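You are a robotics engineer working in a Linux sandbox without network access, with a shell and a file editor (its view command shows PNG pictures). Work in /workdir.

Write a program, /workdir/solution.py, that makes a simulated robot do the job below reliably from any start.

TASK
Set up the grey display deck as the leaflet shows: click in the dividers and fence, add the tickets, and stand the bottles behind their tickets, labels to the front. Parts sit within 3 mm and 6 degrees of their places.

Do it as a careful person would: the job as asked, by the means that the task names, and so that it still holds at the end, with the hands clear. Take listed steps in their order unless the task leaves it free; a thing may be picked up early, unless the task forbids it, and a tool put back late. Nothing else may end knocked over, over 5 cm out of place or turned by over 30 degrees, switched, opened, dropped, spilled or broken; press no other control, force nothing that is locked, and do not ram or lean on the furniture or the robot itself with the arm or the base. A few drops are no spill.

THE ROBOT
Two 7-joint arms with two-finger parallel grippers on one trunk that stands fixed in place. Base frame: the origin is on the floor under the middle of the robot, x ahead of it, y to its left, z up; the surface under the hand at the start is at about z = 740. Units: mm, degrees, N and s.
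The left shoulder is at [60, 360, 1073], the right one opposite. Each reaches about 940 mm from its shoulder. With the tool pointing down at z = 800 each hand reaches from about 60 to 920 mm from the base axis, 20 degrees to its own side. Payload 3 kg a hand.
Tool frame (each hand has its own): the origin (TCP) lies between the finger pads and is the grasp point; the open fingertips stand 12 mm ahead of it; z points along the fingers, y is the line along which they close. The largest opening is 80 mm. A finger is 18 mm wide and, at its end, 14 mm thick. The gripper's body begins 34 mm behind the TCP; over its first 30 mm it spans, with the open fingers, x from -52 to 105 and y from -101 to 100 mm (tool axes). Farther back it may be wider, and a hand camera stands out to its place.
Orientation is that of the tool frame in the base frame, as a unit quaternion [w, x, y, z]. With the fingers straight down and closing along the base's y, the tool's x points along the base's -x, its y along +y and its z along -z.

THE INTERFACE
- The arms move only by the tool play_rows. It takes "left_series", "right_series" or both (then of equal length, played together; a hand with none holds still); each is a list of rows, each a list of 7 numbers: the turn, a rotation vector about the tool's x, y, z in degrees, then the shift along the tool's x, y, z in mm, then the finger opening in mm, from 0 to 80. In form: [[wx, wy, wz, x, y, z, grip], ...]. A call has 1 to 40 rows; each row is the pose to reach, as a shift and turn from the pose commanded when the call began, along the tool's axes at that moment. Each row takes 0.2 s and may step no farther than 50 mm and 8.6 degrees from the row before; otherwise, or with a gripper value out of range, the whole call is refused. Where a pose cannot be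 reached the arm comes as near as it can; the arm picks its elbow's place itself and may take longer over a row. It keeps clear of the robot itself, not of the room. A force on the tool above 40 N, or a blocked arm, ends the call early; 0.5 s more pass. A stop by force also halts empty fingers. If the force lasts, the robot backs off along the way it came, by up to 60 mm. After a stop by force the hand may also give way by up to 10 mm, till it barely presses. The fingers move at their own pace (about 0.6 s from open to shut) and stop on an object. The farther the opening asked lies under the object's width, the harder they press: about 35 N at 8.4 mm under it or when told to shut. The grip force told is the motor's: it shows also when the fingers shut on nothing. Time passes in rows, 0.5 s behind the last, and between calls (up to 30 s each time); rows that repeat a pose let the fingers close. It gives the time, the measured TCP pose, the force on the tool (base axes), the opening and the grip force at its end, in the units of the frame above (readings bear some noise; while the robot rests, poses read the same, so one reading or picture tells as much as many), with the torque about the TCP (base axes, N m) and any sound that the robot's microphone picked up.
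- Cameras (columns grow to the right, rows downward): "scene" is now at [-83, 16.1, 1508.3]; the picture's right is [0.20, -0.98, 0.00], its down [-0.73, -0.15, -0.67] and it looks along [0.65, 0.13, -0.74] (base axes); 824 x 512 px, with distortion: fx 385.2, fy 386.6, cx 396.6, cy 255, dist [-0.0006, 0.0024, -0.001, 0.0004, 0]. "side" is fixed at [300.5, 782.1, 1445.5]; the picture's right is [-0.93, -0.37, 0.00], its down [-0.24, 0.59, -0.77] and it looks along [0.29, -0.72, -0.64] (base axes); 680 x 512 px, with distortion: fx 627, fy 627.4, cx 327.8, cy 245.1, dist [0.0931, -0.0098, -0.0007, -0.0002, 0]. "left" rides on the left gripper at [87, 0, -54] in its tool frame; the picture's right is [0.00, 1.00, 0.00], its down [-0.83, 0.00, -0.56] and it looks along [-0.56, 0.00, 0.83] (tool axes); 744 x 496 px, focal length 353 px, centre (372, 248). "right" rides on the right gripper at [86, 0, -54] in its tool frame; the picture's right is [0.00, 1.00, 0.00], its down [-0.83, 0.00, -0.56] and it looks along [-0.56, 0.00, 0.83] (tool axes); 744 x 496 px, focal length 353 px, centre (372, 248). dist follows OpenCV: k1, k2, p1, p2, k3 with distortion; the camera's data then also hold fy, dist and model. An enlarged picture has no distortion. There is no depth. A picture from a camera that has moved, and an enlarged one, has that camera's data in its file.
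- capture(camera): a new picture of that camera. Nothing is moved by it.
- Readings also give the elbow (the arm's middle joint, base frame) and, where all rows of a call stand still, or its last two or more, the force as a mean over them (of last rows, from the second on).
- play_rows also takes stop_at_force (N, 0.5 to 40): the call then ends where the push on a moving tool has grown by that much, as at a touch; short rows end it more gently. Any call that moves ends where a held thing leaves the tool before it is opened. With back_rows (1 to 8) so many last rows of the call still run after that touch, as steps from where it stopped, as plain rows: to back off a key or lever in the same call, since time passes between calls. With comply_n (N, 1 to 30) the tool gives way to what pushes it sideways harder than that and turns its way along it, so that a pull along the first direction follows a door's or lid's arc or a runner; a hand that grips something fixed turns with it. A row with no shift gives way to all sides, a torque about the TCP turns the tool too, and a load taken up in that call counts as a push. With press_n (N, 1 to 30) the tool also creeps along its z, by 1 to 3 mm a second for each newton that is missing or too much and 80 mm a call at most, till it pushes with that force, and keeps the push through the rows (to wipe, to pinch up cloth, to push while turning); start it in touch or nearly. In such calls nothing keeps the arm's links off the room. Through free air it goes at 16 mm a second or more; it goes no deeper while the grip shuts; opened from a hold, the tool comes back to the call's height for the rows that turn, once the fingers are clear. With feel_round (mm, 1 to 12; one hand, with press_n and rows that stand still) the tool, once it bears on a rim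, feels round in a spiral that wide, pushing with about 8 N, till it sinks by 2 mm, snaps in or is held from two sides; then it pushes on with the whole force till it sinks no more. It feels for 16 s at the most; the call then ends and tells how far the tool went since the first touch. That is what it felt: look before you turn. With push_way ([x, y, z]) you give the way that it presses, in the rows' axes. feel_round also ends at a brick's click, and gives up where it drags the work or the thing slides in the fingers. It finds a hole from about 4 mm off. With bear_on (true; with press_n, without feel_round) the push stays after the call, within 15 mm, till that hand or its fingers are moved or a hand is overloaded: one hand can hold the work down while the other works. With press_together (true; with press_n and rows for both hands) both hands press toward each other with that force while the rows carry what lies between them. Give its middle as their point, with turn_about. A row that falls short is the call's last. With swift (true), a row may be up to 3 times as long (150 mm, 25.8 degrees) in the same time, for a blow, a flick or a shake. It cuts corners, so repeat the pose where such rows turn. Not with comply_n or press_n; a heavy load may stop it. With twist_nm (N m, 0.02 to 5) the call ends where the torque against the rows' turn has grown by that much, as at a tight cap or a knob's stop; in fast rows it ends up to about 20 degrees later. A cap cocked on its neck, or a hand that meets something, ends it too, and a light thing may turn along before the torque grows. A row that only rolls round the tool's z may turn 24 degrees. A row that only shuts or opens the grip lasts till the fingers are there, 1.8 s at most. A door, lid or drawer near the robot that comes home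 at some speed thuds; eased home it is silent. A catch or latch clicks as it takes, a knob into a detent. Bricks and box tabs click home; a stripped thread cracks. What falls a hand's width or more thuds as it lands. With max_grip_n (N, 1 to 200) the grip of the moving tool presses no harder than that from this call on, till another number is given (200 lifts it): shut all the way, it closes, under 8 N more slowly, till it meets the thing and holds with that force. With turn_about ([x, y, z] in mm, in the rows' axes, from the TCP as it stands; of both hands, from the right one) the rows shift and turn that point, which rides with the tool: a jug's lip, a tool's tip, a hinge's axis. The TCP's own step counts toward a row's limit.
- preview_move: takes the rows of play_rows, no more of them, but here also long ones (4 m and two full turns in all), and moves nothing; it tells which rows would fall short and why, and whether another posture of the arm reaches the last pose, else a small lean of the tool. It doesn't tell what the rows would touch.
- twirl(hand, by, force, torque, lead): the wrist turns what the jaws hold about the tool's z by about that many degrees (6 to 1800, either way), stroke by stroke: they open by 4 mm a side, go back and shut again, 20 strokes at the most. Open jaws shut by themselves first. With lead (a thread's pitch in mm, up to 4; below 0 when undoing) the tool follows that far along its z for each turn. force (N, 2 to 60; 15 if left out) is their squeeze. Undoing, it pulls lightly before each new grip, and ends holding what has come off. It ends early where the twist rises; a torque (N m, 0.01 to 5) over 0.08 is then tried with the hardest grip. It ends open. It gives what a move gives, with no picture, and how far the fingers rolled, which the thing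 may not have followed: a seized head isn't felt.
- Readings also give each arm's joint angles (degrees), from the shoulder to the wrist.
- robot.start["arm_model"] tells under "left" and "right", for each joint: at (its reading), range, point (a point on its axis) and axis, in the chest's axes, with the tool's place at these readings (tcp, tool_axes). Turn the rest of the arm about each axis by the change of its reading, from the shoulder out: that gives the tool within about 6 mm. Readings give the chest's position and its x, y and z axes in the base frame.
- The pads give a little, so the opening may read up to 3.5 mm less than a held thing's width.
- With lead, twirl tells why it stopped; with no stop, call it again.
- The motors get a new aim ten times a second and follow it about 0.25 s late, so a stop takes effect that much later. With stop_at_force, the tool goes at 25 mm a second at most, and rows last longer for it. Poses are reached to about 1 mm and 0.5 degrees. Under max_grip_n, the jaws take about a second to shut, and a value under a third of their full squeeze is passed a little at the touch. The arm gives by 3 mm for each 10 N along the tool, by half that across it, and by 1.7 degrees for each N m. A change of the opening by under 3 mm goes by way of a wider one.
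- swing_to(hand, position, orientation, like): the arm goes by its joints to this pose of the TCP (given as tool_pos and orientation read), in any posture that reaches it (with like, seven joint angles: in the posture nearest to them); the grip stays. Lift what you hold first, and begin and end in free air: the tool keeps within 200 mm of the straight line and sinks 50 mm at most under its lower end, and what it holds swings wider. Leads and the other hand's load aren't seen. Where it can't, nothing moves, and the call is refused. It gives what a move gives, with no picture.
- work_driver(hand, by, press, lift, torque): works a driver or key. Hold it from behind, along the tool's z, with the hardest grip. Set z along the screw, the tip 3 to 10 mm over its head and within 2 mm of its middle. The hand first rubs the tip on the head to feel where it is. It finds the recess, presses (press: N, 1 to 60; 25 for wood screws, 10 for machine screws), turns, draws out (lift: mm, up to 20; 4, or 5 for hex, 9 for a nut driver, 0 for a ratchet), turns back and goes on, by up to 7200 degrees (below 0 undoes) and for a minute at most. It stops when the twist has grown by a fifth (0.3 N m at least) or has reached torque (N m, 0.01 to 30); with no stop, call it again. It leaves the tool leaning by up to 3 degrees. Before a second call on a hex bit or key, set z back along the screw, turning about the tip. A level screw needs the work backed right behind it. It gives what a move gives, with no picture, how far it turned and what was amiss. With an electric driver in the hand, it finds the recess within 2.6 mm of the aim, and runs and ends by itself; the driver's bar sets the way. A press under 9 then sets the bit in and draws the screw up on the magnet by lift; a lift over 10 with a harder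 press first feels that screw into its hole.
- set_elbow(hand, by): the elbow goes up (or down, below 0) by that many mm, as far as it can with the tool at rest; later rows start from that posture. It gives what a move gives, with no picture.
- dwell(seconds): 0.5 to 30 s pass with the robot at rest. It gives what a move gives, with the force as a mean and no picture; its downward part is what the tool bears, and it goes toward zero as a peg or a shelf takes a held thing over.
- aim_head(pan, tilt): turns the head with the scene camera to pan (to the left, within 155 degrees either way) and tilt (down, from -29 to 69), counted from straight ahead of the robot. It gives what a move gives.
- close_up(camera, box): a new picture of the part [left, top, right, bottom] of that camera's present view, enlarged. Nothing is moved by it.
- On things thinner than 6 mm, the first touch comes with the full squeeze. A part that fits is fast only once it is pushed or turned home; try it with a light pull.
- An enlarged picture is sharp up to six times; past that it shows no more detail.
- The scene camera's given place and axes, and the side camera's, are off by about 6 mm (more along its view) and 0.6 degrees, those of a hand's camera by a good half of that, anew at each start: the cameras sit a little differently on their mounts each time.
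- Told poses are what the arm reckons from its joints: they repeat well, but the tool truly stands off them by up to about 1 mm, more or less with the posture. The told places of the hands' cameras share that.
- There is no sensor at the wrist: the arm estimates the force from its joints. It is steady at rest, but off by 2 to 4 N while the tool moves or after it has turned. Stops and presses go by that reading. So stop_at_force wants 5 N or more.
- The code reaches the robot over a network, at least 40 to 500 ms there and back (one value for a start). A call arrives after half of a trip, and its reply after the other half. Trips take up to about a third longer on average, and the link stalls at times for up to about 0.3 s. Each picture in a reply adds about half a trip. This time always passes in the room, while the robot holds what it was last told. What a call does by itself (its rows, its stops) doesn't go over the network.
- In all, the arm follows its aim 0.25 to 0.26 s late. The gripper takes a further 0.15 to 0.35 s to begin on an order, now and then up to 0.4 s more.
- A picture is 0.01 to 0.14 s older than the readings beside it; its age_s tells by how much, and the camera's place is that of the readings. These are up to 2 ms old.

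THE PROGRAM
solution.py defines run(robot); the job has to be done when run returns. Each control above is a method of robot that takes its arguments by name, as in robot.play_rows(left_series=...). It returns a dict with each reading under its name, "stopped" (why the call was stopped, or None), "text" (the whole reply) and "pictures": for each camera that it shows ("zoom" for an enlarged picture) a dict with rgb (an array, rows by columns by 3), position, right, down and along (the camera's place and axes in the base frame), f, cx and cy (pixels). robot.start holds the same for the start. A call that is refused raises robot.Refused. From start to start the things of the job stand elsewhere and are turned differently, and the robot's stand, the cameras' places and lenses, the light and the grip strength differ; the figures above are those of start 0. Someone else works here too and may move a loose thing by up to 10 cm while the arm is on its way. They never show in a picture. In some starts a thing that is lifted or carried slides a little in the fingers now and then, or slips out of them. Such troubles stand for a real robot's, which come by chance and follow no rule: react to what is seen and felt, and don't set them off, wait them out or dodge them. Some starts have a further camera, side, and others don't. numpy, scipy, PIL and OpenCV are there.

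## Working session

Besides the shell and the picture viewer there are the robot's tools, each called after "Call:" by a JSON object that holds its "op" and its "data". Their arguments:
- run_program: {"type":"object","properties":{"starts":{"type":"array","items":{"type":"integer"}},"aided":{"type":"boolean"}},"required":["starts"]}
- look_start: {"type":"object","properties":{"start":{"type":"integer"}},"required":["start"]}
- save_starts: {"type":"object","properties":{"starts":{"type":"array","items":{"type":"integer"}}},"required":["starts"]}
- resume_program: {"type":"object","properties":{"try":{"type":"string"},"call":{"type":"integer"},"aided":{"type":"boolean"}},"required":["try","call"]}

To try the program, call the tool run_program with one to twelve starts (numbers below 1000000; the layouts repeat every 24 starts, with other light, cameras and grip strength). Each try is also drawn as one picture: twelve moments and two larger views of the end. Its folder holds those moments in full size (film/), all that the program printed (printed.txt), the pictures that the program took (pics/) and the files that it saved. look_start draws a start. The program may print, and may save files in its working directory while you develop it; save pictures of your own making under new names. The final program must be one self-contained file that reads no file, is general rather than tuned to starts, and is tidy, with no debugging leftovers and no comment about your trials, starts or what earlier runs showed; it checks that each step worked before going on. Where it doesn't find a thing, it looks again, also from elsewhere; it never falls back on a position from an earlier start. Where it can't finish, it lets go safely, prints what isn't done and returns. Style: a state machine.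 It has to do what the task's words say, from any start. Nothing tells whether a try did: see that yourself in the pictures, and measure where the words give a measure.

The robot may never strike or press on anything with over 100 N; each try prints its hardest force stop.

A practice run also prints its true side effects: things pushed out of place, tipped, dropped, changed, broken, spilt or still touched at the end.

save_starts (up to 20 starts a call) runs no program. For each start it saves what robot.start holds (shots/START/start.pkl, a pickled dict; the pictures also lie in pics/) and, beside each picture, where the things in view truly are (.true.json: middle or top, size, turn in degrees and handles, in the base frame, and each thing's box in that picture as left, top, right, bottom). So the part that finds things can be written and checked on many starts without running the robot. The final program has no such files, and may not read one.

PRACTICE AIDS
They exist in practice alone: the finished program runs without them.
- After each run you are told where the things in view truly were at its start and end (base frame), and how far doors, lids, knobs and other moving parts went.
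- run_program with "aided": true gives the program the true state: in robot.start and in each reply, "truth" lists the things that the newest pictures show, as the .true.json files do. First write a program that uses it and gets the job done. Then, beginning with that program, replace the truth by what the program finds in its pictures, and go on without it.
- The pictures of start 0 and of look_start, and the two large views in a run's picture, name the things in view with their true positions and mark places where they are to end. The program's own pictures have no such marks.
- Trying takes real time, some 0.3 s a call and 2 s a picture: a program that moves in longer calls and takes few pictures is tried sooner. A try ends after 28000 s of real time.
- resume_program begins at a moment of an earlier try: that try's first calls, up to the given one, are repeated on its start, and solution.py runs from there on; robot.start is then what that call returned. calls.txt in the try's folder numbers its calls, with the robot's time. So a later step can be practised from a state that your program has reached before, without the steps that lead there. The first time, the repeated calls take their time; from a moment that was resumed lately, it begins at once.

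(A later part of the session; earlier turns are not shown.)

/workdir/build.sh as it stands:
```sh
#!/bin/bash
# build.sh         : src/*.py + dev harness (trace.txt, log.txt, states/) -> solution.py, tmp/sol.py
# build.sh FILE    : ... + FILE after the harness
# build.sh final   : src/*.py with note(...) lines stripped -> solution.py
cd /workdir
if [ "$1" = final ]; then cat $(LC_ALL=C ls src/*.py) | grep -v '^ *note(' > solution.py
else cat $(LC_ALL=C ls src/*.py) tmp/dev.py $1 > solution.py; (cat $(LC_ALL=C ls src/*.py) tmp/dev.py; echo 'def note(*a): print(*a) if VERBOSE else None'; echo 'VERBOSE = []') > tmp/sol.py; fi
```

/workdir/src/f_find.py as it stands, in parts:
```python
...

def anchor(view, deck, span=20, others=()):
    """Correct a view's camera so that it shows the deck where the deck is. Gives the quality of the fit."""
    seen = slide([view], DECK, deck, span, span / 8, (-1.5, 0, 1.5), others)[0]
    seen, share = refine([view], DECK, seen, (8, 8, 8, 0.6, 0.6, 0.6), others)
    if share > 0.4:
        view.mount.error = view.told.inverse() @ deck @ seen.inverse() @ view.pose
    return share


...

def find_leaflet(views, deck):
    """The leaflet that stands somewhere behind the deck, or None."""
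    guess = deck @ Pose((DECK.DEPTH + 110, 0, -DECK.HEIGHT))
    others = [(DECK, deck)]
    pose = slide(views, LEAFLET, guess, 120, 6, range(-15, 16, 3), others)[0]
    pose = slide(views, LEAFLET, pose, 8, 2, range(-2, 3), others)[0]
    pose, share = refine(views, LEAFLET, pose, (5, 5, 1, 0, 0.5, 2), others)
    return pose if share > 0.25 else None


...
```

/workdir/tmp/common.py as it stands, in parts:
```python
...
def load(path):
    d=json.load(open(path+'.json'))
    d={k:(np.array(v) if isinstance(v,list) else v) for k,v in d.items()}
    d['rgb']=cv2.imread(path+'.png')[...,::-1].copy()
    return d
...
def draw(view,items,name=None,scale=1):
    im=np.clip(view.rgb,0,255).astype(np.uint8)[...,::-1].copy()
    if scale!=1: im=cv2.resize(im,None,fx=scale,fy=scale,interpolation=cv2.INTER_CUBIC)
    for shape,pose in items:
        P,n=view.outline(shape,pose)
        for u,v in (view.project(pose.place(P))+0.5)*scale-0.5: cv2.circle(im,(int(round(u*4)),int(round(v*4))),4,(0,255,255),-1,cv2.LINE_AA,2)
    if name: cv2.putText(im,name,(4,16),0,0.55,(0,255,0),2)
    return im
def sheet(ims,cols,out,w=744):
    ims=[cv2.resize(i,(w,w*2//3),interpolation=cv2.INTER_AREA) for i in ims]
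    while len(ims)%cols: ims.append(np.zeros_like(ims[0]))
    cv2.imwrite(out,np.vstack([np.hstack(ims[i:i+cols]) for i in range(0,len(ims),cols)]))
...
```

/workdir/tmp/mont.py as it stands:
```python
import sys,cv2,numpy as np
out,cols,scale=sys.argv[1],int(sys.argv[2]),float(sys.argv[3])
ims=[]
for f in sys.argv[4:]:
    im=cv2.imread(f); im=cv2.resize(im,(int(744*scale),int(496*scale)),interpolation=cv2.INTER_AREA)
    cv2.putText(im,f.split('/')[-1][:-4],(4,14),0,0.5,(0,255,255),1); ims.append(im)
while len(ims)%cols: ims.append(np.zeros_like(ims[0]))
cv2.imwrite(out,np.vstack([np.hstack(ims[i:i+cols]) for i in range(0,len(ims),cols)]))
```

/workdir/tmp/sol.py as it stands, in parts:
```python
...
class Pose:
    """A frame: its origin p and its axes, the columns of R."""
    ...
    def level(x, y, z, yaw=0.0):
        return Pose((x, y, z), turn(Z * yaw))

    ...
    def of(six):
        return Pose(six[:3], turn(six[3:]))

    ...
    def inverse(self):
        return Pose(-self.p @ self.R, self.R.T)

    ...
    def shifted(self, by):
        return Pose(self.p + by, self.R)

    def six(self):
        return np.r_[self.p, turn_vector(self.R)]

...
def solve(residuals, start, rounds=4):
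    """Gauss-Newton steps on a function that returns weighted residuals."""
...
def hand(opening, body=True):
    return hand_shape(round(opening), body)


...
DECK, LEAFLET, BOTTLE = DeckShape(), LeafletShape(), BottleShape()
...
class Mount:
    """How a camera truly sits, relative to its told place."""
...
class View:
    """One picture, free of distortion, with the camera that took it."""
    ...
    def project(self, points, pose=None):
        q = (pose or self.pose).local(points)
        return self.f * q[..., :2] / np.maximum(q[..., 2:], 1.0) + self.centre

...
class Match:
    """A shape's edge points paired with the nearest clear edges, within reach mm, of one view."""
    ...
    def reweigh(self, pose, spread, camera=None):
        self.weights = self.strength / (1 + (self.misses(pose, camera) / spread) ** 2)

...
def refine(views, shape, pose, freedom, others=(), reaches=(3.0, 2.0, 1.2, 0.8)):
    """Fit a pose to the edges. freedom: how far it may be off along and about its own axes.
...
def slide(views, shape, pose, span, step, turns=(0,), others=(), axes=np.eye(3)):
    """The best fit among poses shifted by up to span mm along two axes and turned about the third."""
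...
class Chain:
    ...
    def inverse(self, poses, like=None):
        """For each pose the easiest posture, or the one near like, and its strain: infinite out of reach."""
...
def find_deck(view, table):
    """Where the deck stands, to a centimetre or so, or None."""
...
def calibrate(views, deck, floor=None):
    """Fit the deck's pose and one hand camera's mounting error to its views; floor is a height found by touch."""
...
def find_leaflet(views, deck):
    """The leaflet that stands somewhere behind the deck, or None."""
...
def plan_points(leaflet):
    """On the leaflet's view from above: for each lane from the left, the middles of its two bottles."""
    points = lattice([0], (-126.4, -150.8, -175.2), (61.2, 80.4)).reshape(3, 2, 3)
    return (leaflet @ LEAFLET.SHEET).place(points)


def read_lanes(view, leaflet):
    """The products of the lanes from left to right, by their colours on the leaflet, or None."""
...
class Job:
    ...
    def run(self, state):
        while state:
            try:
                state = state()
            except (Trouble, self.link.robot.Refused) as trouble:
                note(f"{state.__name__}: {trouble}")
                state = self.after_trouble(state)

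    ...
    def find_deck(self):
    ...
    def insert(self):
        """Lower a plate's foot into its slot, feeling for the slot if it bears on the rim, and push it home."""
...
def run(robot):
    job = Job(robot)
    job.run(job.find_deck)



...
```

View /workdir/tmp/m1.png

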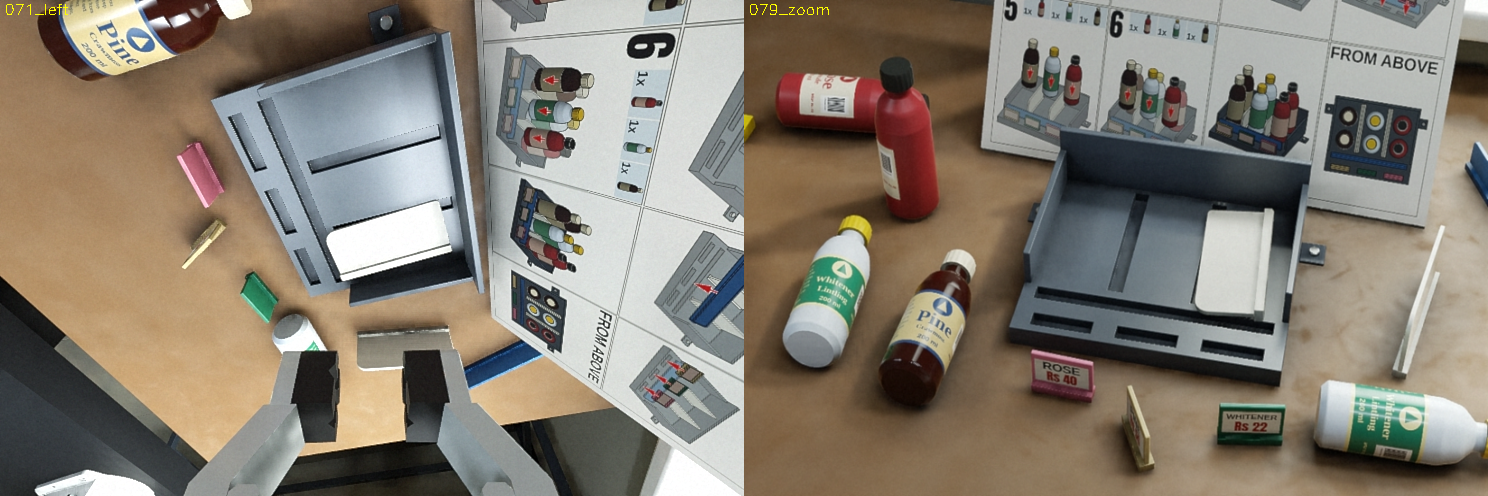

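View /workdir/tmp/m2.png

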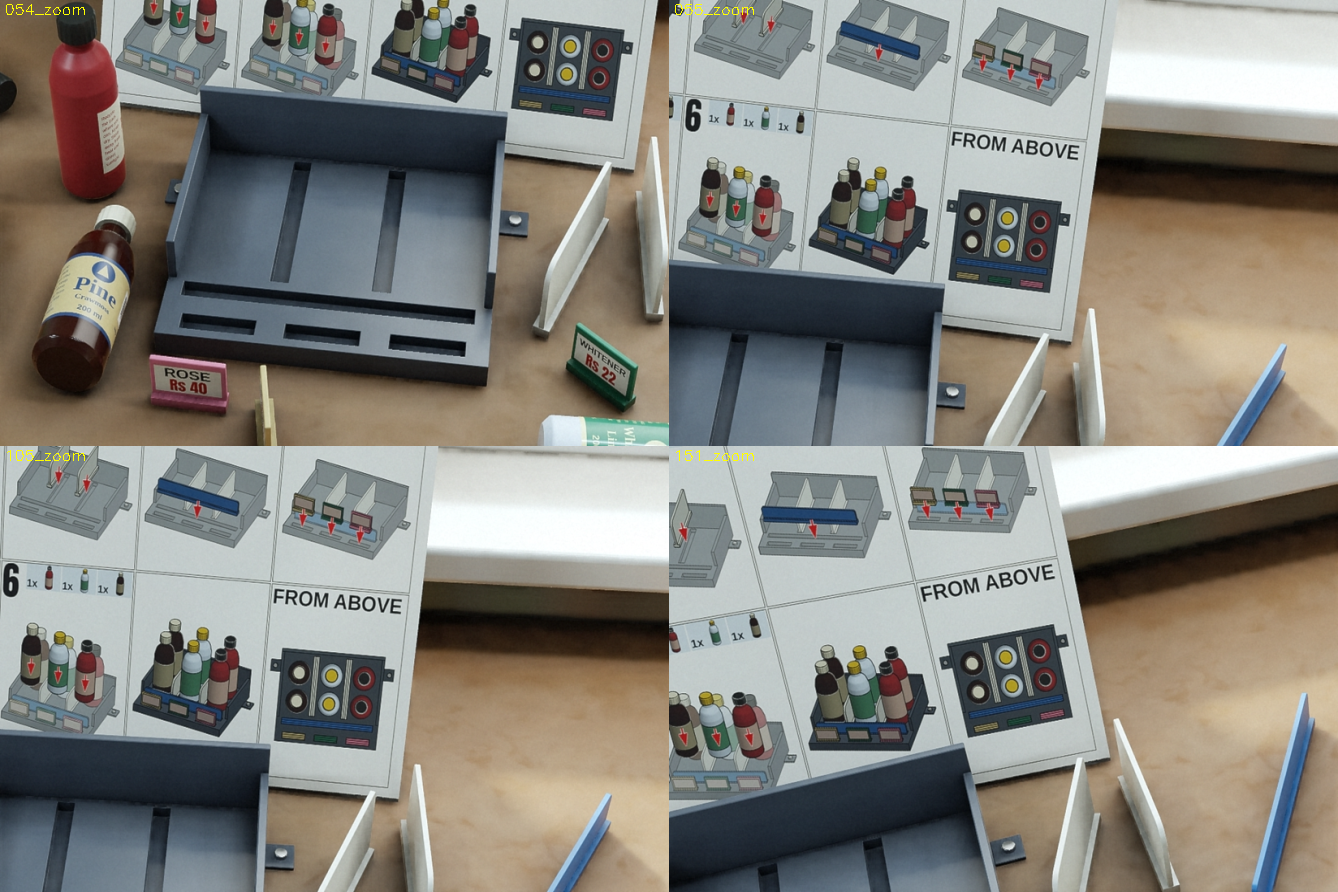

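```bash
cd /workdir; cat tmp/ds.py tmp/common.py; sed -n 1,50p runs/014_start2/trace.txt | cut -c1-150 | grep -E "capture|close_up|#" | head -30; cat runs/014_start2/pics/010_right.json | head -c 600
```

```text
import sys,glob,json,os,pickle,re
sys.path.insert(0,'/workdir/tmp')
from common import *
from sol import *
RUNS=sorted(glob.glob('/workdir/runs/009_*'))+['/workdir/runs/008_start10']
def truth(start):
    seen={}
    for f in glob.glob(f'/workdir/shots/{start%24}/pics/*.true.json'):
        for t in json.load(open(f))['things']:
            n,s,p=truth_pose(t)
            if n: seen[(n,tuple(t['centre']))]=(n,s,p)
    return list(seen.values())
def dataset(run):
    start=int(run.split('start')[-1]); cache=run+'/cal.pkl'
    mounts={k:Mount() for k in ('left','right')}
    views={'left':[],'right':[],'zoom':[],'scene':[]}
    for f in sorted(glob.glob(run+'/pics/*.json')):
        b=os.path.basename(f)[:-5]; cam=b[4:]
        if b.startswith('000') or cam not in views: continue
        v=View(load(f[:-5]),mounts.get(cam) or Mount()); v.name=b
        if cam in mounts:
            s=pickle.load(open(f'/workdir/shots/{start%24}/start.pkl','rb'))
            br=Pose((87,0,-54),np.array([[0,-.83,-.56],[1,0,0],[0,-.56,.83]]))
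            br.R=Rotation.from_matrix(br.R).as_matrix()
            v.blockers=[(hand(80,False),v.told@br.inverse())]
        views[cam].append(v)
    if not os.path.exists(cache):
        deck=find_deck(views['scene'][0],740)
        deck=slide(views['zoom'],DECK,deck,16,2,range(-6,7))[0]
        ds=[calibrate(views[s],deck,758) for s in ('left','right')]
        deck=between(*ds,.5)
        for v in views['zoom']+views['scene']: anchor(v,deck)
        pickle.dump((deck.six(),{v.name:v.mount.error.six() for vs in views.values() for v in vs}),open(cache,'wb'))
    deck,err=pickle.load(open(cache,'rb'))
    for vs in views.values():
        for v in vs: v.mount.error=Pose.of(err[v.name])
    return Pose.of(deck),views,truth(start)
if __name__=='__main__':
    for run in RUNS:
        deck,views,tr=dataset(run); print(run,deck.six().round(1),len(tr))
    deck,views,tr=dataset(RUNS[0])
    sheet([draw(v,[(s,p) for n,s,p in tr],v.name) for v in views['zoom']+views['right'][::5]+views['left'][::5]],2,'/workdir/tmp/m1.png')
import json,cv2,numpy as np
np.set_printoptions(suppress=True,linewidth=160)
def load(path):
    d=json.load(open(path+'.json'))
    d={k:(np.array(v) if isinstance(v,list) else v) for k,v in d.items()}
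    d['rgb']=cv2.imread(path+'.png')[...,::-1].copy()
    return d
def ray(p,u,v):
    d=p['along']+p['right']*(u-p['cx'])/p['f']+p['down']*(v-p['cy'])/p['f']
    return d/np.linalg.norm(d)
def onz(p,u,v,z):
    d=ray(p,u,v); return p['position']+d*(z-p['position'][2])/d[2]
def draw(view,items,name=None,scale=1):
    im=np.clip(view.rgb,0,255).astype(np.uint8)[...,::-1].copy()
    if scale!=1: im=cv2.resize(im,None,fx=scale,fy=scale,interpolation=cv2.INTER_CUBIC)
    for shape,pose in items:
        P,n=view.outline(shape,pose)
        for u,v in (view.project(pose.place(P))+0.5)*scale-0.5: cv2.circle(im,(int(round(u*4)),int(round(v*4))),4,(0,255,255),-1,cv2.LINE_AA,2)
    if name: cv2.putText(im,name,(4,16),0,0.55,(0,255,0),2)
    return im
def sheet(ims,cols,out,w=744):
    ims=[cv2.resize(i,(w,w*2//3),interpolation=cv2.INTER_AREA) for i in ims]
    while len(ims)%cols: ims.append(np.zeros_like(ims[0]))
    cv2.imwrite(out,np.vstack([np.hstack(ims[i:i+cols]) for i in range(0,len(ims),cols)]))
def truth_pose(t):
    from sol import Pose,turn,Z,X,Y,DIVIDER,FENCE,TICKET,BOTTLE
    n=t['name']; c=np.array(t['centre'],float)
    kind='pine' if 'pine' in n else 'rose' if 'rose' in n else 'whitener' if 'whitener' in n else ''
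    if 'divider' in n: return 'divider',DIVIDER,Pose.level(c[0],c[1],c[2]-29,t['yaw']-90)
    if 'fence' in n: return 'fence',FENCE,Pose.level(c[0],c[1],c[2]-16,t['yaw'])
    if 'ticket' in n: return kind+' ticket',TICKET,Pose.level(c[0],c[1],c[2]-19,t['yaw'])
    if 'bottle' in n and 'small' in n:
        R=turn(Z*(t['yaw']-90)) if t['tilt']<40 else turn(Z*(t['yaw']+90))@turn(Y*90)@turn(Z*180)
        return kind+' bottle',BOTTLE,Pose(c-R[:,2]*71,R)
    return None,None,None
3 7s cpu0.0 capture scene
4 7s cpu1.2 close_up scene
5 7s cpu0.0 close_up scene
8 14s cpu0.0 capture right
10 18s cpu0.0 capture right
12 21s cpu0.0 capture right
14 25s cpu0.0 capture right
17 28s cpu0.0 capture right
20 34s cpu0.0 capture right
24 42s cpu0.0 capture left
26 45s cpu0.0 capture left
28 48s cpu0.0 capture left
30 52s cpu0.0 capture left
32 56s cpu0.0 capture left
35 60s cpu0.0 capture left
    # floor 758.5 [-4.1 -0.7  4.6]
    # deck [639.   99.9 758.5   0.    0.   -0. ] [-0.8  0.3  0. ]
43 78s cpu0.0 close_up scene
    # anchor [0.7 0.8 1. ]
44 78s cpu0.9 close_up scene
    # read_leaflet: the leaflet's plan cannot be read
46 81s cpu0.0 capture scene
{"position": [499.5, -79.8, 1150.0], "right": [0.4997, 0.8663, 0.0011], "down": [0.7157, -0.4135, 0.563], "along": [0.4881, -0.2805, -0.8265], "f": 353.2, "cx": 372.0, "cy": 248.0, "age_s": 0.104}
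```

```bash
cd /workdir; cat > tmp/sv.py <<'EOF'
import sys,glob,json,os,pickle,re
sys.path.insert(0,'/workdir/tmp')
from common import *
from sol import *
import sol
np.set_printoptions(suppress=True,precision=2,linewidth=160)
BR=Pose((87,0,-54),Rotation.from_matrix(np.array([[0,-.83,-.56],[1,0,0],[0,-.56,.83]])).as_matrix())
def view(path,mount=None,gap=80):
    v=View(load(path),mount or Mount()); v.name=os.path.basename(path)
    if v.name[4:] in('left','right'): v.blockers=[(hand(gap,False),v.told@BR.inverse())]
    return v
def surveys(run):
    names=[f[:-5] for f in sorted(glob.glob(run+'/pics/*.json'),key=lambda f:int(os.path.basename(f).split('_')[0])) if not os.path.basename(f).startswith('000')]
    out=[]
    for i,n in enumerate(names):
        if n.endswith('scene') and len(names)>i+12 and all(m.endswith(('left','right')) for m in names[i+3:i+13]):
            g={'scene':[view(n)],'zoom':[view(m) for m in names[i+1:i+3]],'left':[],'right':[]}; mounts={'left':Mount(),'right':Mount()}
            j=i+3
            while j<len(names) and not names[j].endswith('zoom'):
                s=names[j].split('_')[-1]; g[s].append(view(names[j],mounts[s],80)); j+=1
            g['zoom']+=[view(m) for m in names[j:j+2]]
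            out.append(g)
    return out
def true_deck(view):
    d=find_deck(view,740); return Pose((round((d.p[0]-588)/50)*50+588,round(d.p[1]/50)*50,758))
EOF
cat > tmp/t_cal.py <<'EOF'
from sv import *
for g in surveys('/workdir/runs/014_start2'):
    T=true_deck(g['scene'][0]); print('true',T.p)
    d0=find_deck(g['scene'][0],740); vs=g['scene']+g['zoom'][:2]
    d0=refine(vs,DECK,slide(vs,DECK,d0,16,2,range(-6,7))[0],(5,5,0,0,0,2))[0]; print('head',d0.six())
    for s in ('left','right'):
        for v in g[s]:
            seen = slide([v], DECK, d0, 22, 2.5, (-3, -1.5, 0, 1.5, 3))[0]
            seen, share = refine([v], DECK, seen, (10, 10, 10, 2, 2, 2))
            print('  ',v.name,'%.2f'%share,(T.inverse()@seen).six())
        print(s,calibrate(g[s],d0,758.4).six(),g[s][0].mount.error.six())
        print(s,calibrate(g[s],d0,758.0).six(),g[s][0].mount.error.six())
EOF
cd tmp; python t_cal.py
```

```text
true [638. 100. 758.]
head [630.26 104.15 758.     0.     0.     0.18]
   030_left 0.87 [ 4.05  1.79 -4.66  1.22 -0.99  0.61]
   032_left 1.00 [ 4.23  1.29 -8.28 -0.24 -0.01  0.18]
   035_left 0.80 [ 3.54 -2.12 -6.64  1.09 -0.96  0.48]
   037_left 0.69 [ 2.22  2.66  1.18  0.78 -0.72  0.03]
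   040_left 0.66 [ 1.8   1.01 -2.23 -0.48 -2.26  0.61]
   043_left 0.95 [ 2.6   5.24 -0.12  1.22  0.21  0.07]
left [641.16 101.58 758.4    0.     0.     0.09] [ 3.27 -2.61 -3.43 -0.6  -0.34 -0.1 ]
left [639.35  99.76 757.99   0.     0.     0.02] [ 0.22  0.98 -8.77 -0.16  0.01  0.2 ]
   010_right 0.92 [ 1.76 -4.7   0.69 -0.33 -0.41  0.08]
   012_right 0.94 [ 2.28 -5.5   0.71 -0.17 -0.49  0.21]
   015_right 0.98 [ 4.79 -0.98  2.54  0.06 -0.06  0.08]
   017_right 0.89 [3.11 3.63 2.35 0.33 0.26 0.19]
   021_right 0.99 [-2.78  4.07  1.9   0.26  0.69  0.11]
   025_right 0.77 [ 3.92  4.41  2.8   0.48 -0.32 -0.06]
right [638.59 100.09 758.4    0.     0.    -0.05] [ 3.48 -1.25 -0.48  0.43 -0.08  0.15]
right [638.6  100.04 758.     0.     0.    -0.01] [ 3.5  -1.4  -0.11  0.43 -0.08  0.13]
true [638. 100. 758.]
head [628.82 103.74 758.     0.     0.     0.21]
   080_left 1.00 [ 5.17  0.72 -7.2  -0.27 -0.06  0.11]
   083_left 1.00 [ 4.19  1.1  -8.14 -0.3   0.1   0.16]
   085_left 0.71 [ 3.41 -1.43 -4.88  0.49 -1.44  0.38]
   088_left 0.73 [ 0.78 -0.35 -6.81 -0.9  -1.68  0.43]
   091_left 0.87 [-1.58 -0.59 -7.54  0.2   0.28  0.18]
   095_left 0.83 [ 2.02 -1.28 -7.29  0.3   0.03  0.1 ]
left [639.41 100.65 758.39   0.     0.    -0.02] [ 2.07  2.36 -6.87  0.06 -0.25  0.11]
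left [639.36  99.76 757.99   0.     0.     0.03] [-0.08  1.22 -8.9  -0.13  0.06  0.2 ]
   063_right 0.93 [ 1.62 -4.76  1.29  0.05 -0.25  0.28]
   065_right 0.94 [ 1.99 -5.35  0.42 -0.33 -0.58  0.15]
   068_right 0.97 [ 4.8  -0.97  2.68  0.09  0.11  0.08]
   070_right 0.89 [3.06 3.72 2.82 0.35 0.34 0.18]
   074_right 0.97 [-2.77  4.14  2.15  0.29  0.8   0.11]
   076_right 0.68 [3.6  3.39 3.25 0.42 0.01 0.24]
right [638.53  99.95 758.4    0.     0.     0.09] [ 3.91 -1.45 -0.46  0.38 -0.12  0.01]
right [638.65  99.9  758.     0.     0.     0.11] [ 3.35 -1.6   0.26  0.39 -0.02  0.02]
true [638. 100. 758.]
head [629.68 100.33 758.     0.     0.     0.03]
   131_left 1.00 [ 5.08  0.86 -7.13 -0.3   0.01  0.11]
   133_left 0.90 [ 3.85  0.63 -8.48 -0.97 -0.72  0.01]
   135_left 0.70 [ 3.37 -0.48 -5.41 -0.09 -1.99  0.29]
   138_left 0.68 [ 1.26 -0.33 -6.33 -0.71 -1.71  0.4 ]
   141_left 0.93 [-1.82 -0.49 -8.41  0.31  0.04  0.14]
   143_left 0.78 [ 2.29  3.06 -2.1   0.75 -0.02  0.05]
left [639.19 100.82 758.39   0.     0.    -0.11] [ 1.82  1.92 -6.31 -0.   -0.27  0.19]
left [639.23  99.67 757.99   0.     0.     0.  ] [-0.11  1.14 -9.03 -0.16  0.04  0.21]
   112_right 0.94 [ 1.62 -4.86  0.46 -0.33 -0.42  0.06]
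   116_right 0.95 [ 1.68 -5.79 -0.43 -0.49 -0.48  0.23]
   118_right 0.98 [ 4.98 -0.95  3.04  0.07  0.13  0.07]
   120_right 0.89 [3.55 3.47 2.88 0.29 0.33 0.17]
   124_right 0.97 [-3.19  3.97  1.96  0.23  0.8   0.13]
   126_right 0.67 [ 3.29  3.33  3.34  0.42 -0.01  0.23]
right [638.5   99.97 758.4    0.     0.    -0.  ] [ 3.65 -1.28 -0.56  0.41 -0.08  0.14]
right [638.5   99.9  758.     0.     0.    -0.03] [ 3.79 -1.68 -0.13  0.42 -0.11  0.2 ]
```

```bash
cd /workdir; grep -A22 "== the right divider" runs/014_start2/log.txt | cut -c1-130; grep -A14 "== the right divider" runs/014_start1/log.txt | cut -c1-130;  grep -A14 "== the left divider" runs/014_start1/log.txt | cut -c1-130 | tail -9; grep -B1 -A1 -n "capture right" runs/014_start1/trace.txt | grep -E "^[0-9]+.(5[0-9]|6[0-9]) " | cut -c1-140; ls runs/014_start1/pics/*.png | sed -n 20,32p
```

```text
150 285s == the right divider right cost 2.3 grasp [ 0.  0. 50.] tilt 10 to [756.8  64.9 750.5] -180
154 296s  sight 0.97 [ 0.4 -0.3  0.2  0.   0.   0.4]
156 298s  sight 0.93 [0.2 0.2 0.1 0.  0.  0. ]
158 301s  gap 3.5 [ 0.3 -0.5  0.2]
161 306s   deck 0.93 [-2.3  0.5  0.7 -0.  -0.  -0.1]
162 306s   hold 0.93 [-2.1  0.2  1.7  0.   0.8  0.1] [0.92, 0.89]
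166 309s   deck 0.89 [-2.2  0.7  0.9 -0.1 -0.  -0.1]
167 309s   hold 0.88 [ 0.8  0.1  0.6  0.1 -0.8 -0.2] [0.98, 0.52]
170 312s   aim [-0.7  0.7 11.5] [ 0.4 -0.1  0.1]
171 314s   lowered True 11.0 [0.5 0.5 0.4] False
172 325s   felt 3.2 -0.0001], [0.0001, 0.0001, 1.0]]
head pan, tilt: [-20.0, 47.9]
heard: snap
stopped in row 4 (right hand): it sank and bears again, or is held from two sides; the commanded pose is now the measured one
173 327s   pressed 3.1 [-8.1 -4.5 20.5] False
173 327s insert: the divider did not go into its slot
176 331s   deck 0.89 [-2.2  0.9  0.9 -0.1 -0.  -0.1]
177 331s   hold 0.86 [ 1.3  0.   0.5  0.1 -1.5 -0. ] [np.float64(0.45), 0.68]
179 333s   deck 0.88 [-2.4  0.3  0.8 -0.1 -0.  -0.1]
180 333s   hold 0.91 [-1.4  0.1 -0.7  0.   1.9  0.1] [0.96, 0.74]
182 336s   aim [ 0.1 -0.3 10.6] [-0.2  0.  -0.2]
183 337s   lowered True 10.6 [-2.6 -0.1  1. ] False
184 339s   felt 2.7 0.0, 1.0, 0.0], [0.0, 0.0, 1.0]]
44 79s == the right divider right cost 0.4 grasp [ 0.  0. 50.] tilt 0 to [704.6 -34.7 750.1] -180
47 114s  sight 0.88 [1.1 0.2 0.1 0.  0.  0.1]
49 116s  sight 0.95 [-0.7  0.2  0.1  0.   0.  -0. ]
51 120s  gap 3.6 [-0.1 -0.5  0.2]
54 125s   deck 0.97 [-0.1 -0.4 -0.1 -0.  -0.   0. ]
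55 125s   hold 0.94 [ 1.3 -0.1 -5.1 -0.1 -4.7 -0.2] [0.91, 0.9]
57 127s   deck 0.96 [-0.2 -0.2  0.1 -0.  -0.   0. ]
58 127s   hold 0.91 [ 0.2 -0.   1.5  0.1  0.6 -0. ] [0.89, 0.88]
61 130s   aim [-0.3  0.5 11.1] [ 0.1 -0.1 -0.1]
62 132s   lowered False 1.0 [ 2.3 -2.1  2.2] False
63 134s   pressed 0.8 [-2.6 -3.1 18.5] False
66 138s   inspect 0.93 0.95 [ 0.4 -0.2  2.2  0.   1.3  0. ] 
66 138s == the left divider right cost 0.6 grasp [ 0.  0. 50.] tilt 0 to [704.5  36.1 750.1] -180
68 142s  sight 0.66 [-7.1  0.3  0.1  0.   0.   0. ]
70 144s  sight 0.92 [ 6.6  0.2  0.1  0.   0.  -0. ]
80 156s   deck 0.93 [-0.4 -0.8  0.3  0.   0.   0. ]
81 156s   hold 0.92 [ 1.4 -0.1  3.5 -0.   4.3  0.3] [0.93, 0.82]
84 160s   aim [0.1 0.  9.8] [-0.2 -0.1 -0.3]
85 161s   lowered False 1.1 [-0.1  1.6  0.9] False
86 164s   pressed -2.6 [-3.2 -3.  18.6] True
89 167s   inspect 0.97 0.98 [ 0.4 -0.   1.4 -0.  -0.4 -0. ] 
89 167s == the fence right cost 1.3 grasp [ 0.  0. 29.] tilt 0 to [630.    0.6 750.1] 90
91 173s  sight 0.97 [-0.5 -0.4 -0.   0.   0.  -0. ]
93 175s  sight 0.97 [-2.9 -0.  -0.   0.   0.   0. ]
72-53 125s cpu0.4 play_rows r n15 p[696.5 -33.9 840.2] z[   0    0 -100] q[24 45  4 86 -4 49 29] f[ 1 -1 -1] gap 3.6  | 
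73:54 125s cpu0.0 capture right
77-56 127s cpu0.3 play_rows r n3 p[702.1 -35.  818. ] z[   8    0 -100] q[25 47  3 88 -6 41 31] f[-1 -2  0] gap 3.6  | 
78:57 127s cpu0.0 capture right
91-65 138s cpu0.0 play_rows r n4 p[699.9 -35.2 838.3] z[   8    0 -100] q[25 44  3 89 -6 43 31] f[1 0 0] gap 18.7  | 
92:66 138s cpu0.0 capture right
95-67 142s cpu1.8 play_rows r n9 p[ 735.1 -181.   890.1] z[   0    0 -100] q[13 38  2 91 -2 52 20] f[3 0 1] gap 18.7  | 
96:68 142s cpu0.0 capture right
98-69 144s cpu0.1 play_rows r n4 p[ 741.1 -181.1  813.5] z[   0    0 -100] q[13 46  2 88 -2 46 21] f[ 2 -2  1] gap 18.7  | 
runs/014_start1/pics/055_zoom.png
runs/014_start1/pics/056_zoom.png
runs/014_start1/pics/060_right.png
runs/014_start1/pics/062_right.png
runs/014_start1/pics/068_right.png
runs/014_start1/pics/069_zoom.png
runs/014_start1/pics/072_right.png
runs/014_start1/pics/073_zoom.png
runs/014_start1/pics/082_right.png
runs/014_start1/pics/085_right.png
runs/014_start1/pics/087_right.png
runs/014_start1/pics/093_right.png
runs/014_start1/pics/094_zoom.png
```

```bash
cd /workdir; python - <<'EOF'
import json
d=json.load(open('shots/3/pics/000_scene.true.json')); print(d.keys())
for t in d['things']:
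    if 'divider' in t['name'] or 'rose floor' in t['name']: print(t)
EOF
python tmp/mont.py tmp/m1.png 2 1.0 runs/014_start1/pics/068_right.png runs/014_start1/pics/069_zoom.png runs/014_start1/pics/072_right.png runs/014_start1/pics/073_zoom.png
```

```text
dict_keys(['time_s', 'things'])
{'name': 'small rose floor cleaner bottle', 'centre': [874.0, 481.0, 763.0], 'size': [48.0, 48.0, 142.0], 'yaw': -173.0, 'tilt': 91, 'foot_top_z': [732.0, 794.0]}
{'name': 'small rose floor cleaner bottle', 'centre': [779.0, 392.0, 811.0], 'size': [48.0, 48.0, 142.0], 'yaw': 165.0, 'tilt': 0, 'foot_top_z': [740.0, 882.0], 'box': [323, 218, 341, 231]}
{'name': 'lane divider', 'centre': [718.0, -14.0, 769.0], 'size': [12.0, 120.0, 58.0], 'yaw': -95.0, 'tilt': 0, 'foot_top_z': [740.0, 798.0], 'box': [459, 231, 472, 275]}
{'name': 'lane divider', 'centre': [726.0, -66.0, 769.0], 'size': [12.0, 120.0, 58.0], 'yaw': -101.0, 'tilt': 0, 'foot_top_z': [740.0, 798.0], 'box': [476, 232, 492, 275]}
```

View /workdir/tmp/m1.png

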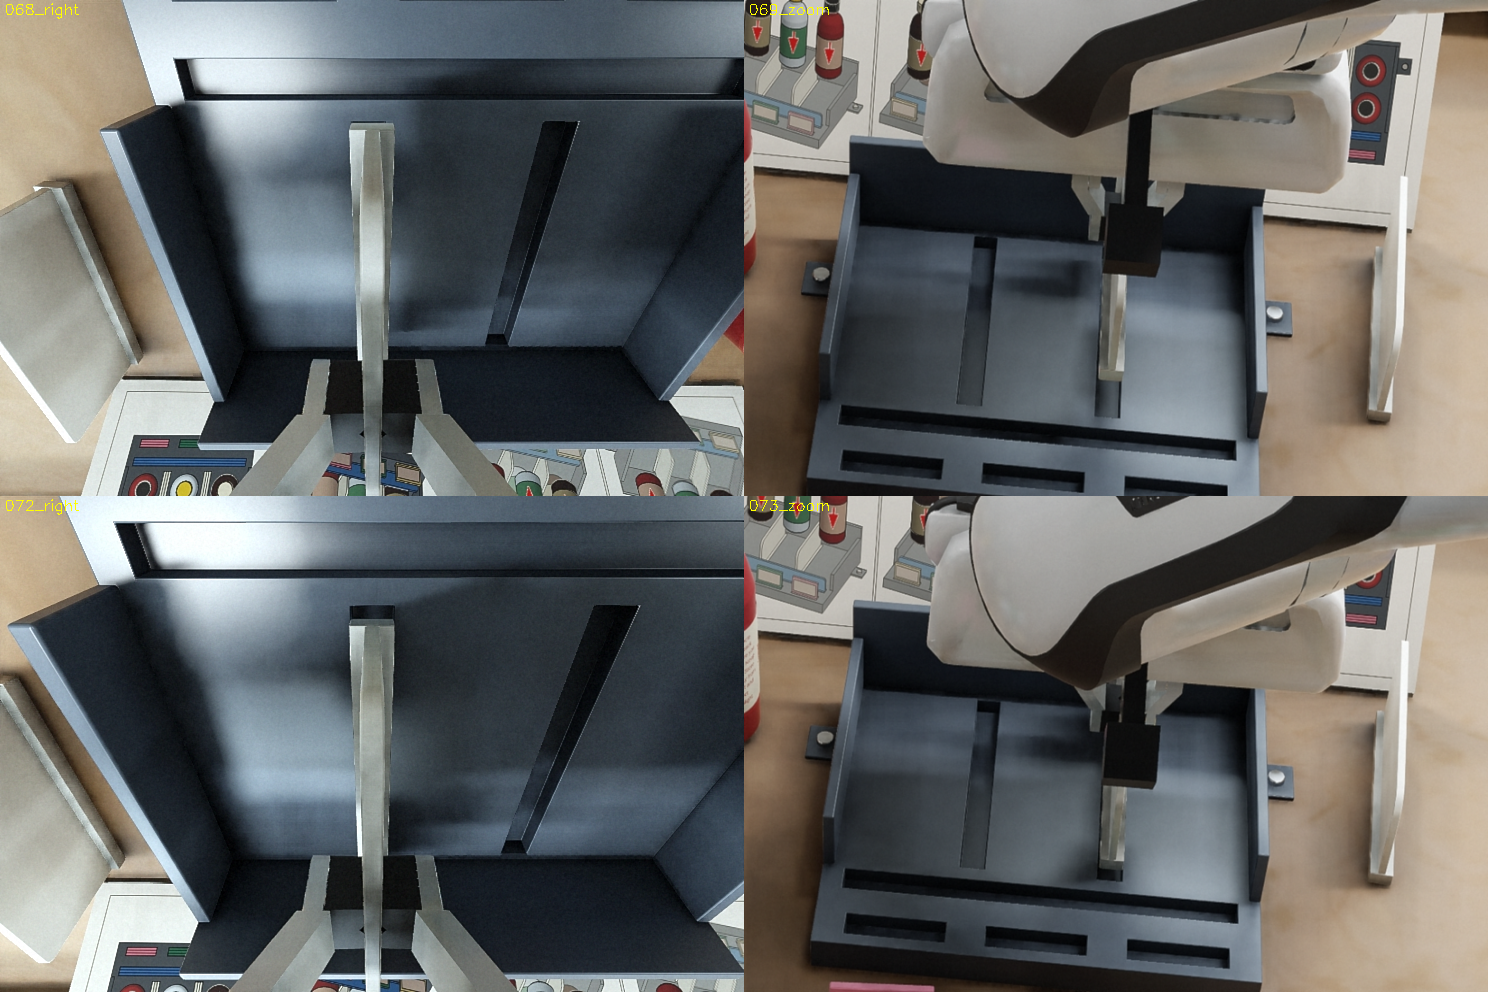

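```bash
cd /workdir; python - <<'EOF'
p='/workdir/src/f_find.py'; s=open(p).read()
a=s.index("def anchor("); b=s.index("def find_leaflet")
s=s[:a]+'''def deck_in(view, deck, others=()):
    """The deck's pose as one view shows it, and the quality of that fit."""
    guesses = [slide([view], DECK, deck.shifted(depth * view.pose.R[:, 2]), 22, 2.5, (-3, -1.5, 0, 1.5, 3), others)[0]
               for depth in (-9, 0, 9)]
    return max((refine([view], DECK, guess, (8, 8, 8, 0.6, 0.6, 0.6), others) for guess in guesses),
               key=lambda fit: fit[1])


def anchor(view, deck, seen, share):
    """Correct a view's camera so that the deck, as seen in it, comes to lie where the deck is."""
    if share > 0.4:
        view.mount = Mount(view.told.inverse() @ deck @ seen.inverse() @ view.pose)
    return share > 0.4


def calibrate(views, deck, floor=None):
    """Fit the deck's pose and one hand camera's mounting error to its views; floor is a height found by touch."""
    fits = [(view, *deck_in(view, deck)) for view in views]
    fits = sorted((fit for fit in fits if fit[2] > 0.5), key=lambda fit: -fit[2])
    if len(fits) < 3:
        return None
    matches = [Match(view, DECK, seen, 1.0) for view, seen, _ in fits]
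    for match, (_, seen, share) in zip(matches, fits):
        match.reweigh(seen, 0.4)
        match.weights *= (share / fits[0][2]) ** 4

    def residuals(x):
        pose, error, wobbles = Pose.level(*x[:4]), Pose.of(x[4:10]), x[10:].reshape(-1, 6)
        misses = [match.misses(pose, match.view.told @ error @ Pose.of(wobble)) * match.weights / 0.6
                  for match, wobble in zip(matches, wobbles)]
        return np.concatenate([*misses, x[4:10] / (3, 3, 6, 0.3, 0.3, 0.3),
                               (wobbles / (0.4, 0.4, 0.4, 0.05, 0.05, 0.05)).ravel(),
                               [0 if floor is None else (x[2] - floor) / 0.1]])
    x = solve(residuals, np.r_[fits[0][1].p, fits[0][1].yaw, np.zeros(6 + 6 * len(fits))])
    for reach in (3.0, 2.0, 1.4):
        deck, views[0].mount.error = Pose.level(*x[:4]), Pose.of(x[4:10])
        matches = [Match(view, DECK, deck, reach) for view, _, _ in fits]
        for match, wobble in zip(matches, x[10:].reshape(-1, 6)):
            match.reweigh(deck, reach / 3, match.view.pose @ Pose.of(wobble))
        x = solve(residuals, x, rounds=1)
    views[0].mount.error = Pose.of(x[4:10])
    return Pose.level(*x[:4])


'''+s[b:]
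open(p,'w').write(s)
EOF
./build.sh; cat > tmp/t_cal.py <<'EOF'
from sv import *
from multiprocessing import Pool
cv2.setNumThreads(1)
def one(run):
  out=[]
  for g in surveys(run):
    T=true_deck(g['scene'][0])
    d0=find_deck(g['scene'][0],740); vs=g['scene']+g['zoom'][:2]
    d0=refine(vs,DECK,slide(vs,DECK,d0,16,2,range(-6,7))[0],(5,5,0,0,0,2))[0]
    txt=run[-12:]
    for s in ('left','right'):
        d=calibrate(g[s],d0,758.0)
        txt+=' %s %s %s'%(s,(T.inverse()@d).six()[[0,1,5]],g[s][0].mount.error.p)
    print(txt,flush=True)
if __name__=='__main__': Pool(2).map(one,sorted(glob.glob('/workdir/runs/014_*')+glob.glob('/workdir/runs/009_*')),1)
EOF
cd tmp; time python t_cal.py
```

```text
/009_start27 left [0.21 1.11 0.07] [ 4.83  2.39 -3.99] right [0.01 0.29 0.15] [ 1.64  2.78 -7.48]
/009_start29 left [ 0.28 -0.25 -0.02] [ 0.22 -3.03 -6.19] right [-0.07  0.03  0.08] [ 0.45  1.44 -1.44]
/009_start33 left [-1.71 -1.11  0.  ] [-3.05  0.88 -0.76] right [-0.39 -0.2   0.01] [ 2.76  0.12 -7.21]
/009_start38 left [ 0.11 -0.86 -0.02] [ 2.61 -2.16  1.3 ] right [ 0.01 -1.24  0.03] [-2.72  0.27 -7.97]
/009_start41 left [ 0.14 -0.35  0.08] [ 1.02 -3.03  0.42] right [-0.85  0.34  0.08] [-2.04  1.72 -1.37]
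/009_start43 left [ 0.86 -0.    0.11] [ 3.45  1.12 -0.21] right [ 0.34 -0.39  0.08] [-3.17  0.31 -2.82]
/009_start46 left [ 1.34  0.36 -0.08] [-2.38  2.62 -1.42] right [1.29 0.5  0.  ] [-4.27 -0.74  2.41]
/009_start49 left [-1.38  0.74 -0.07] [-0.57 -2.44 -0.15] right [ 0.76  0.63 -0.08] [-3.07  1.48 -2.06]
s/014_start1 left [-0.08  0.62  0.05] [-2.65 -0.22  1.13] right [-0.02  0.51  0.14] [-0.02  0.72  0.79]
s/014_start0 left [0.06 0.6  0.07] [ 0.87 -2.92 -1.13] right [ 0.2 -0.3 -0. ] [-1.17 -2.98 -0.63]
s/014_start3 left [-0.73 -0.2   0.14] [0.19 1.94 0.88] right [-1.07  0.28  0.21] [1.6  0.16 3.11]
s/014_start2 left [ 1.37 -0.2  -0.  ] [ 0.17  1.19 -8.79] right [ 0.59  0.09 -0.01] [ 3.41 -1.78  0.03]
s/014_start2 left [ 1.37 -0.24  0.02] [-0.11  1.16 -8.92] right [0.55 0.17 0.02] [ 3.23 -1.56  0.1 ]
s/014_start2 left [ 1.29 -0.34 -0.01] [-0.17  1.29 -9.02] right [ 0.47  0.06 -0.05] [ 3.22 -1.66 -0.03]
real	1m20.336s
user	2m21.909s
sys	0m1.680s
```

```bash
cd /workdir; cat > tmp/t_leaf2.py <<'EOF'
from sv import *
ims=[]
for run in sorted(glob.glob('/workdir/runs/014_*')):
  for g in surveys(run):
    T=true_deck(g['scene'][0])
    d0=find_deck(g['scene'][0],740); vs=g['scene']+g['zoom'][:2]
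    d0=refine(vs,DECK,slide(vs,DECK,d0,16,2,range(-6,7))[0],(5,5,0,0,0,2))[0]
    L=find_leaflet(vs,d0); print(run[-7:],'first',(d0.inverse()@L).six())
    for s in ('left','right'): calibrate(g[s],d0,758.0)
    for v in g['zoom'][:3]: print('   ',anchor(v,T,*deck_in(v,d0)),v.mount.error.six())
    g['zoom'][3].mount=g['zoom'][2].mount
    views=g['zoom'][:2]+g['left']+g['right']
    L,sh=refine(views, LEAFLET, slide(views, LEAFLET, L, 24, 3, (-2, 0, 2))[0],(5, 5, 1, 0, 0.5, 2), [(DECK, T)])
    v=g['zoom'][3]; print('  ',(T.inverse()@L).six(),'%.2f'%sh,read_lanes(v,L))
    im=draw(v,[(LEAFLET,L)])
    for u in v.project(plan_points(L).reshape(-1,3)): cv2.circle(im,(int(u[0]),int(u[1])),3,(255,0,255),-1)
    ims.append(im)
sheet(ims,3,'/workdir/tmp/m1.png',600)
EOF
cd tmp; time python t_leaf2.py
```

```text
_start0 first [227.92   5.84 -19.32  -0.     0.28   2.4 ]
    True [-2.69  3.3  -5.95  0.5   0.54 -0.04]
    True [-4.    3.74 -5.5   0.52  0.62 -0.06]
    True [-3.92  3.61 -5.83  0.51  0.62 -0.03]
   [230.17   3.14 -16.75  -0.     0.11   2.55] 0.76 ('pine', 'whitener', 'rose')
_start1 first [248.01   6.41 -17.18  -0.    -0.28  -1.51]
    True [ -1.64   1.14 -13.51   0.4    0.03  -0.03]
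    True [ -0.01   1.48 -13.59   0.42  -0.06  -0.05]
    True [ -0.75   3.83 -12.34   0.54  -0.01  -0.03]
   [229.2    7.91 -15.78  -0.     0.02  -1.02] 0.83 ('pine', 'whitener', 'rose')
_start2 first [267.24  -3.81 -17.61  -0.    -0.09  -0.19]
    True [  6.22  -1.88 -18.07   0.19  -0.08   0.19]
    True [  4.18  -3.45 -18.59   0.11   0.02   0.19]
    True [  2.13   3.08 -19.05   0.45   0.12   0.16]
   [235.55  -1.84 -18.34  -0.01  -0.54  -1.91] 0.59 None
_start2 first [267.22  -3.63 -17.99   0.     0.04  -0.79]
    True [  4.     4.37 -18.13   0.52   0.04   0.14]
    True [  3.74   3.34 -18.53   0.46   0.04   0.15]
    True [  2.73   4.22 -19.31   0.5    0.11   0.18]
   [233.3   -1.88 -16.81   0.01   0.31  -2.25] 0.54 None
_start2 first [267.52  -2.07 -17.95  -0.    -0.02  -0.74]
    True [  4.36   3.26 -17.41   0.48   0.04   0.16]
    True [  4.83   4.53 -16.93   0.54   0.01   0.17]
    True [  4.54   3.82 -18.84   0.48   0.06   0.2 ]
   [236.78  -3.23 -17.35   0.     0.2   -1.18] 0.43 None
_start3 first [213.38  -7.29 -16.78  -0.01  -0.27  -2.84]
    True [ 1.79 -4.73 -5.53 -0.37 -0.02 -0.16]
    True [ 2.   -4.99 -5.59 -0.38 -0.03 -0.16]
    True [-0.66 -3.2  -5.44 -0.3   0.09 -0.13]
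   [211.67  -7.48 -16.14   0.01   0.24  -2.72] 0.87 ('pine', 'whitener', 'rose')
real	1m11.898s
user	1m15.967s
sys	0m1.402s
```

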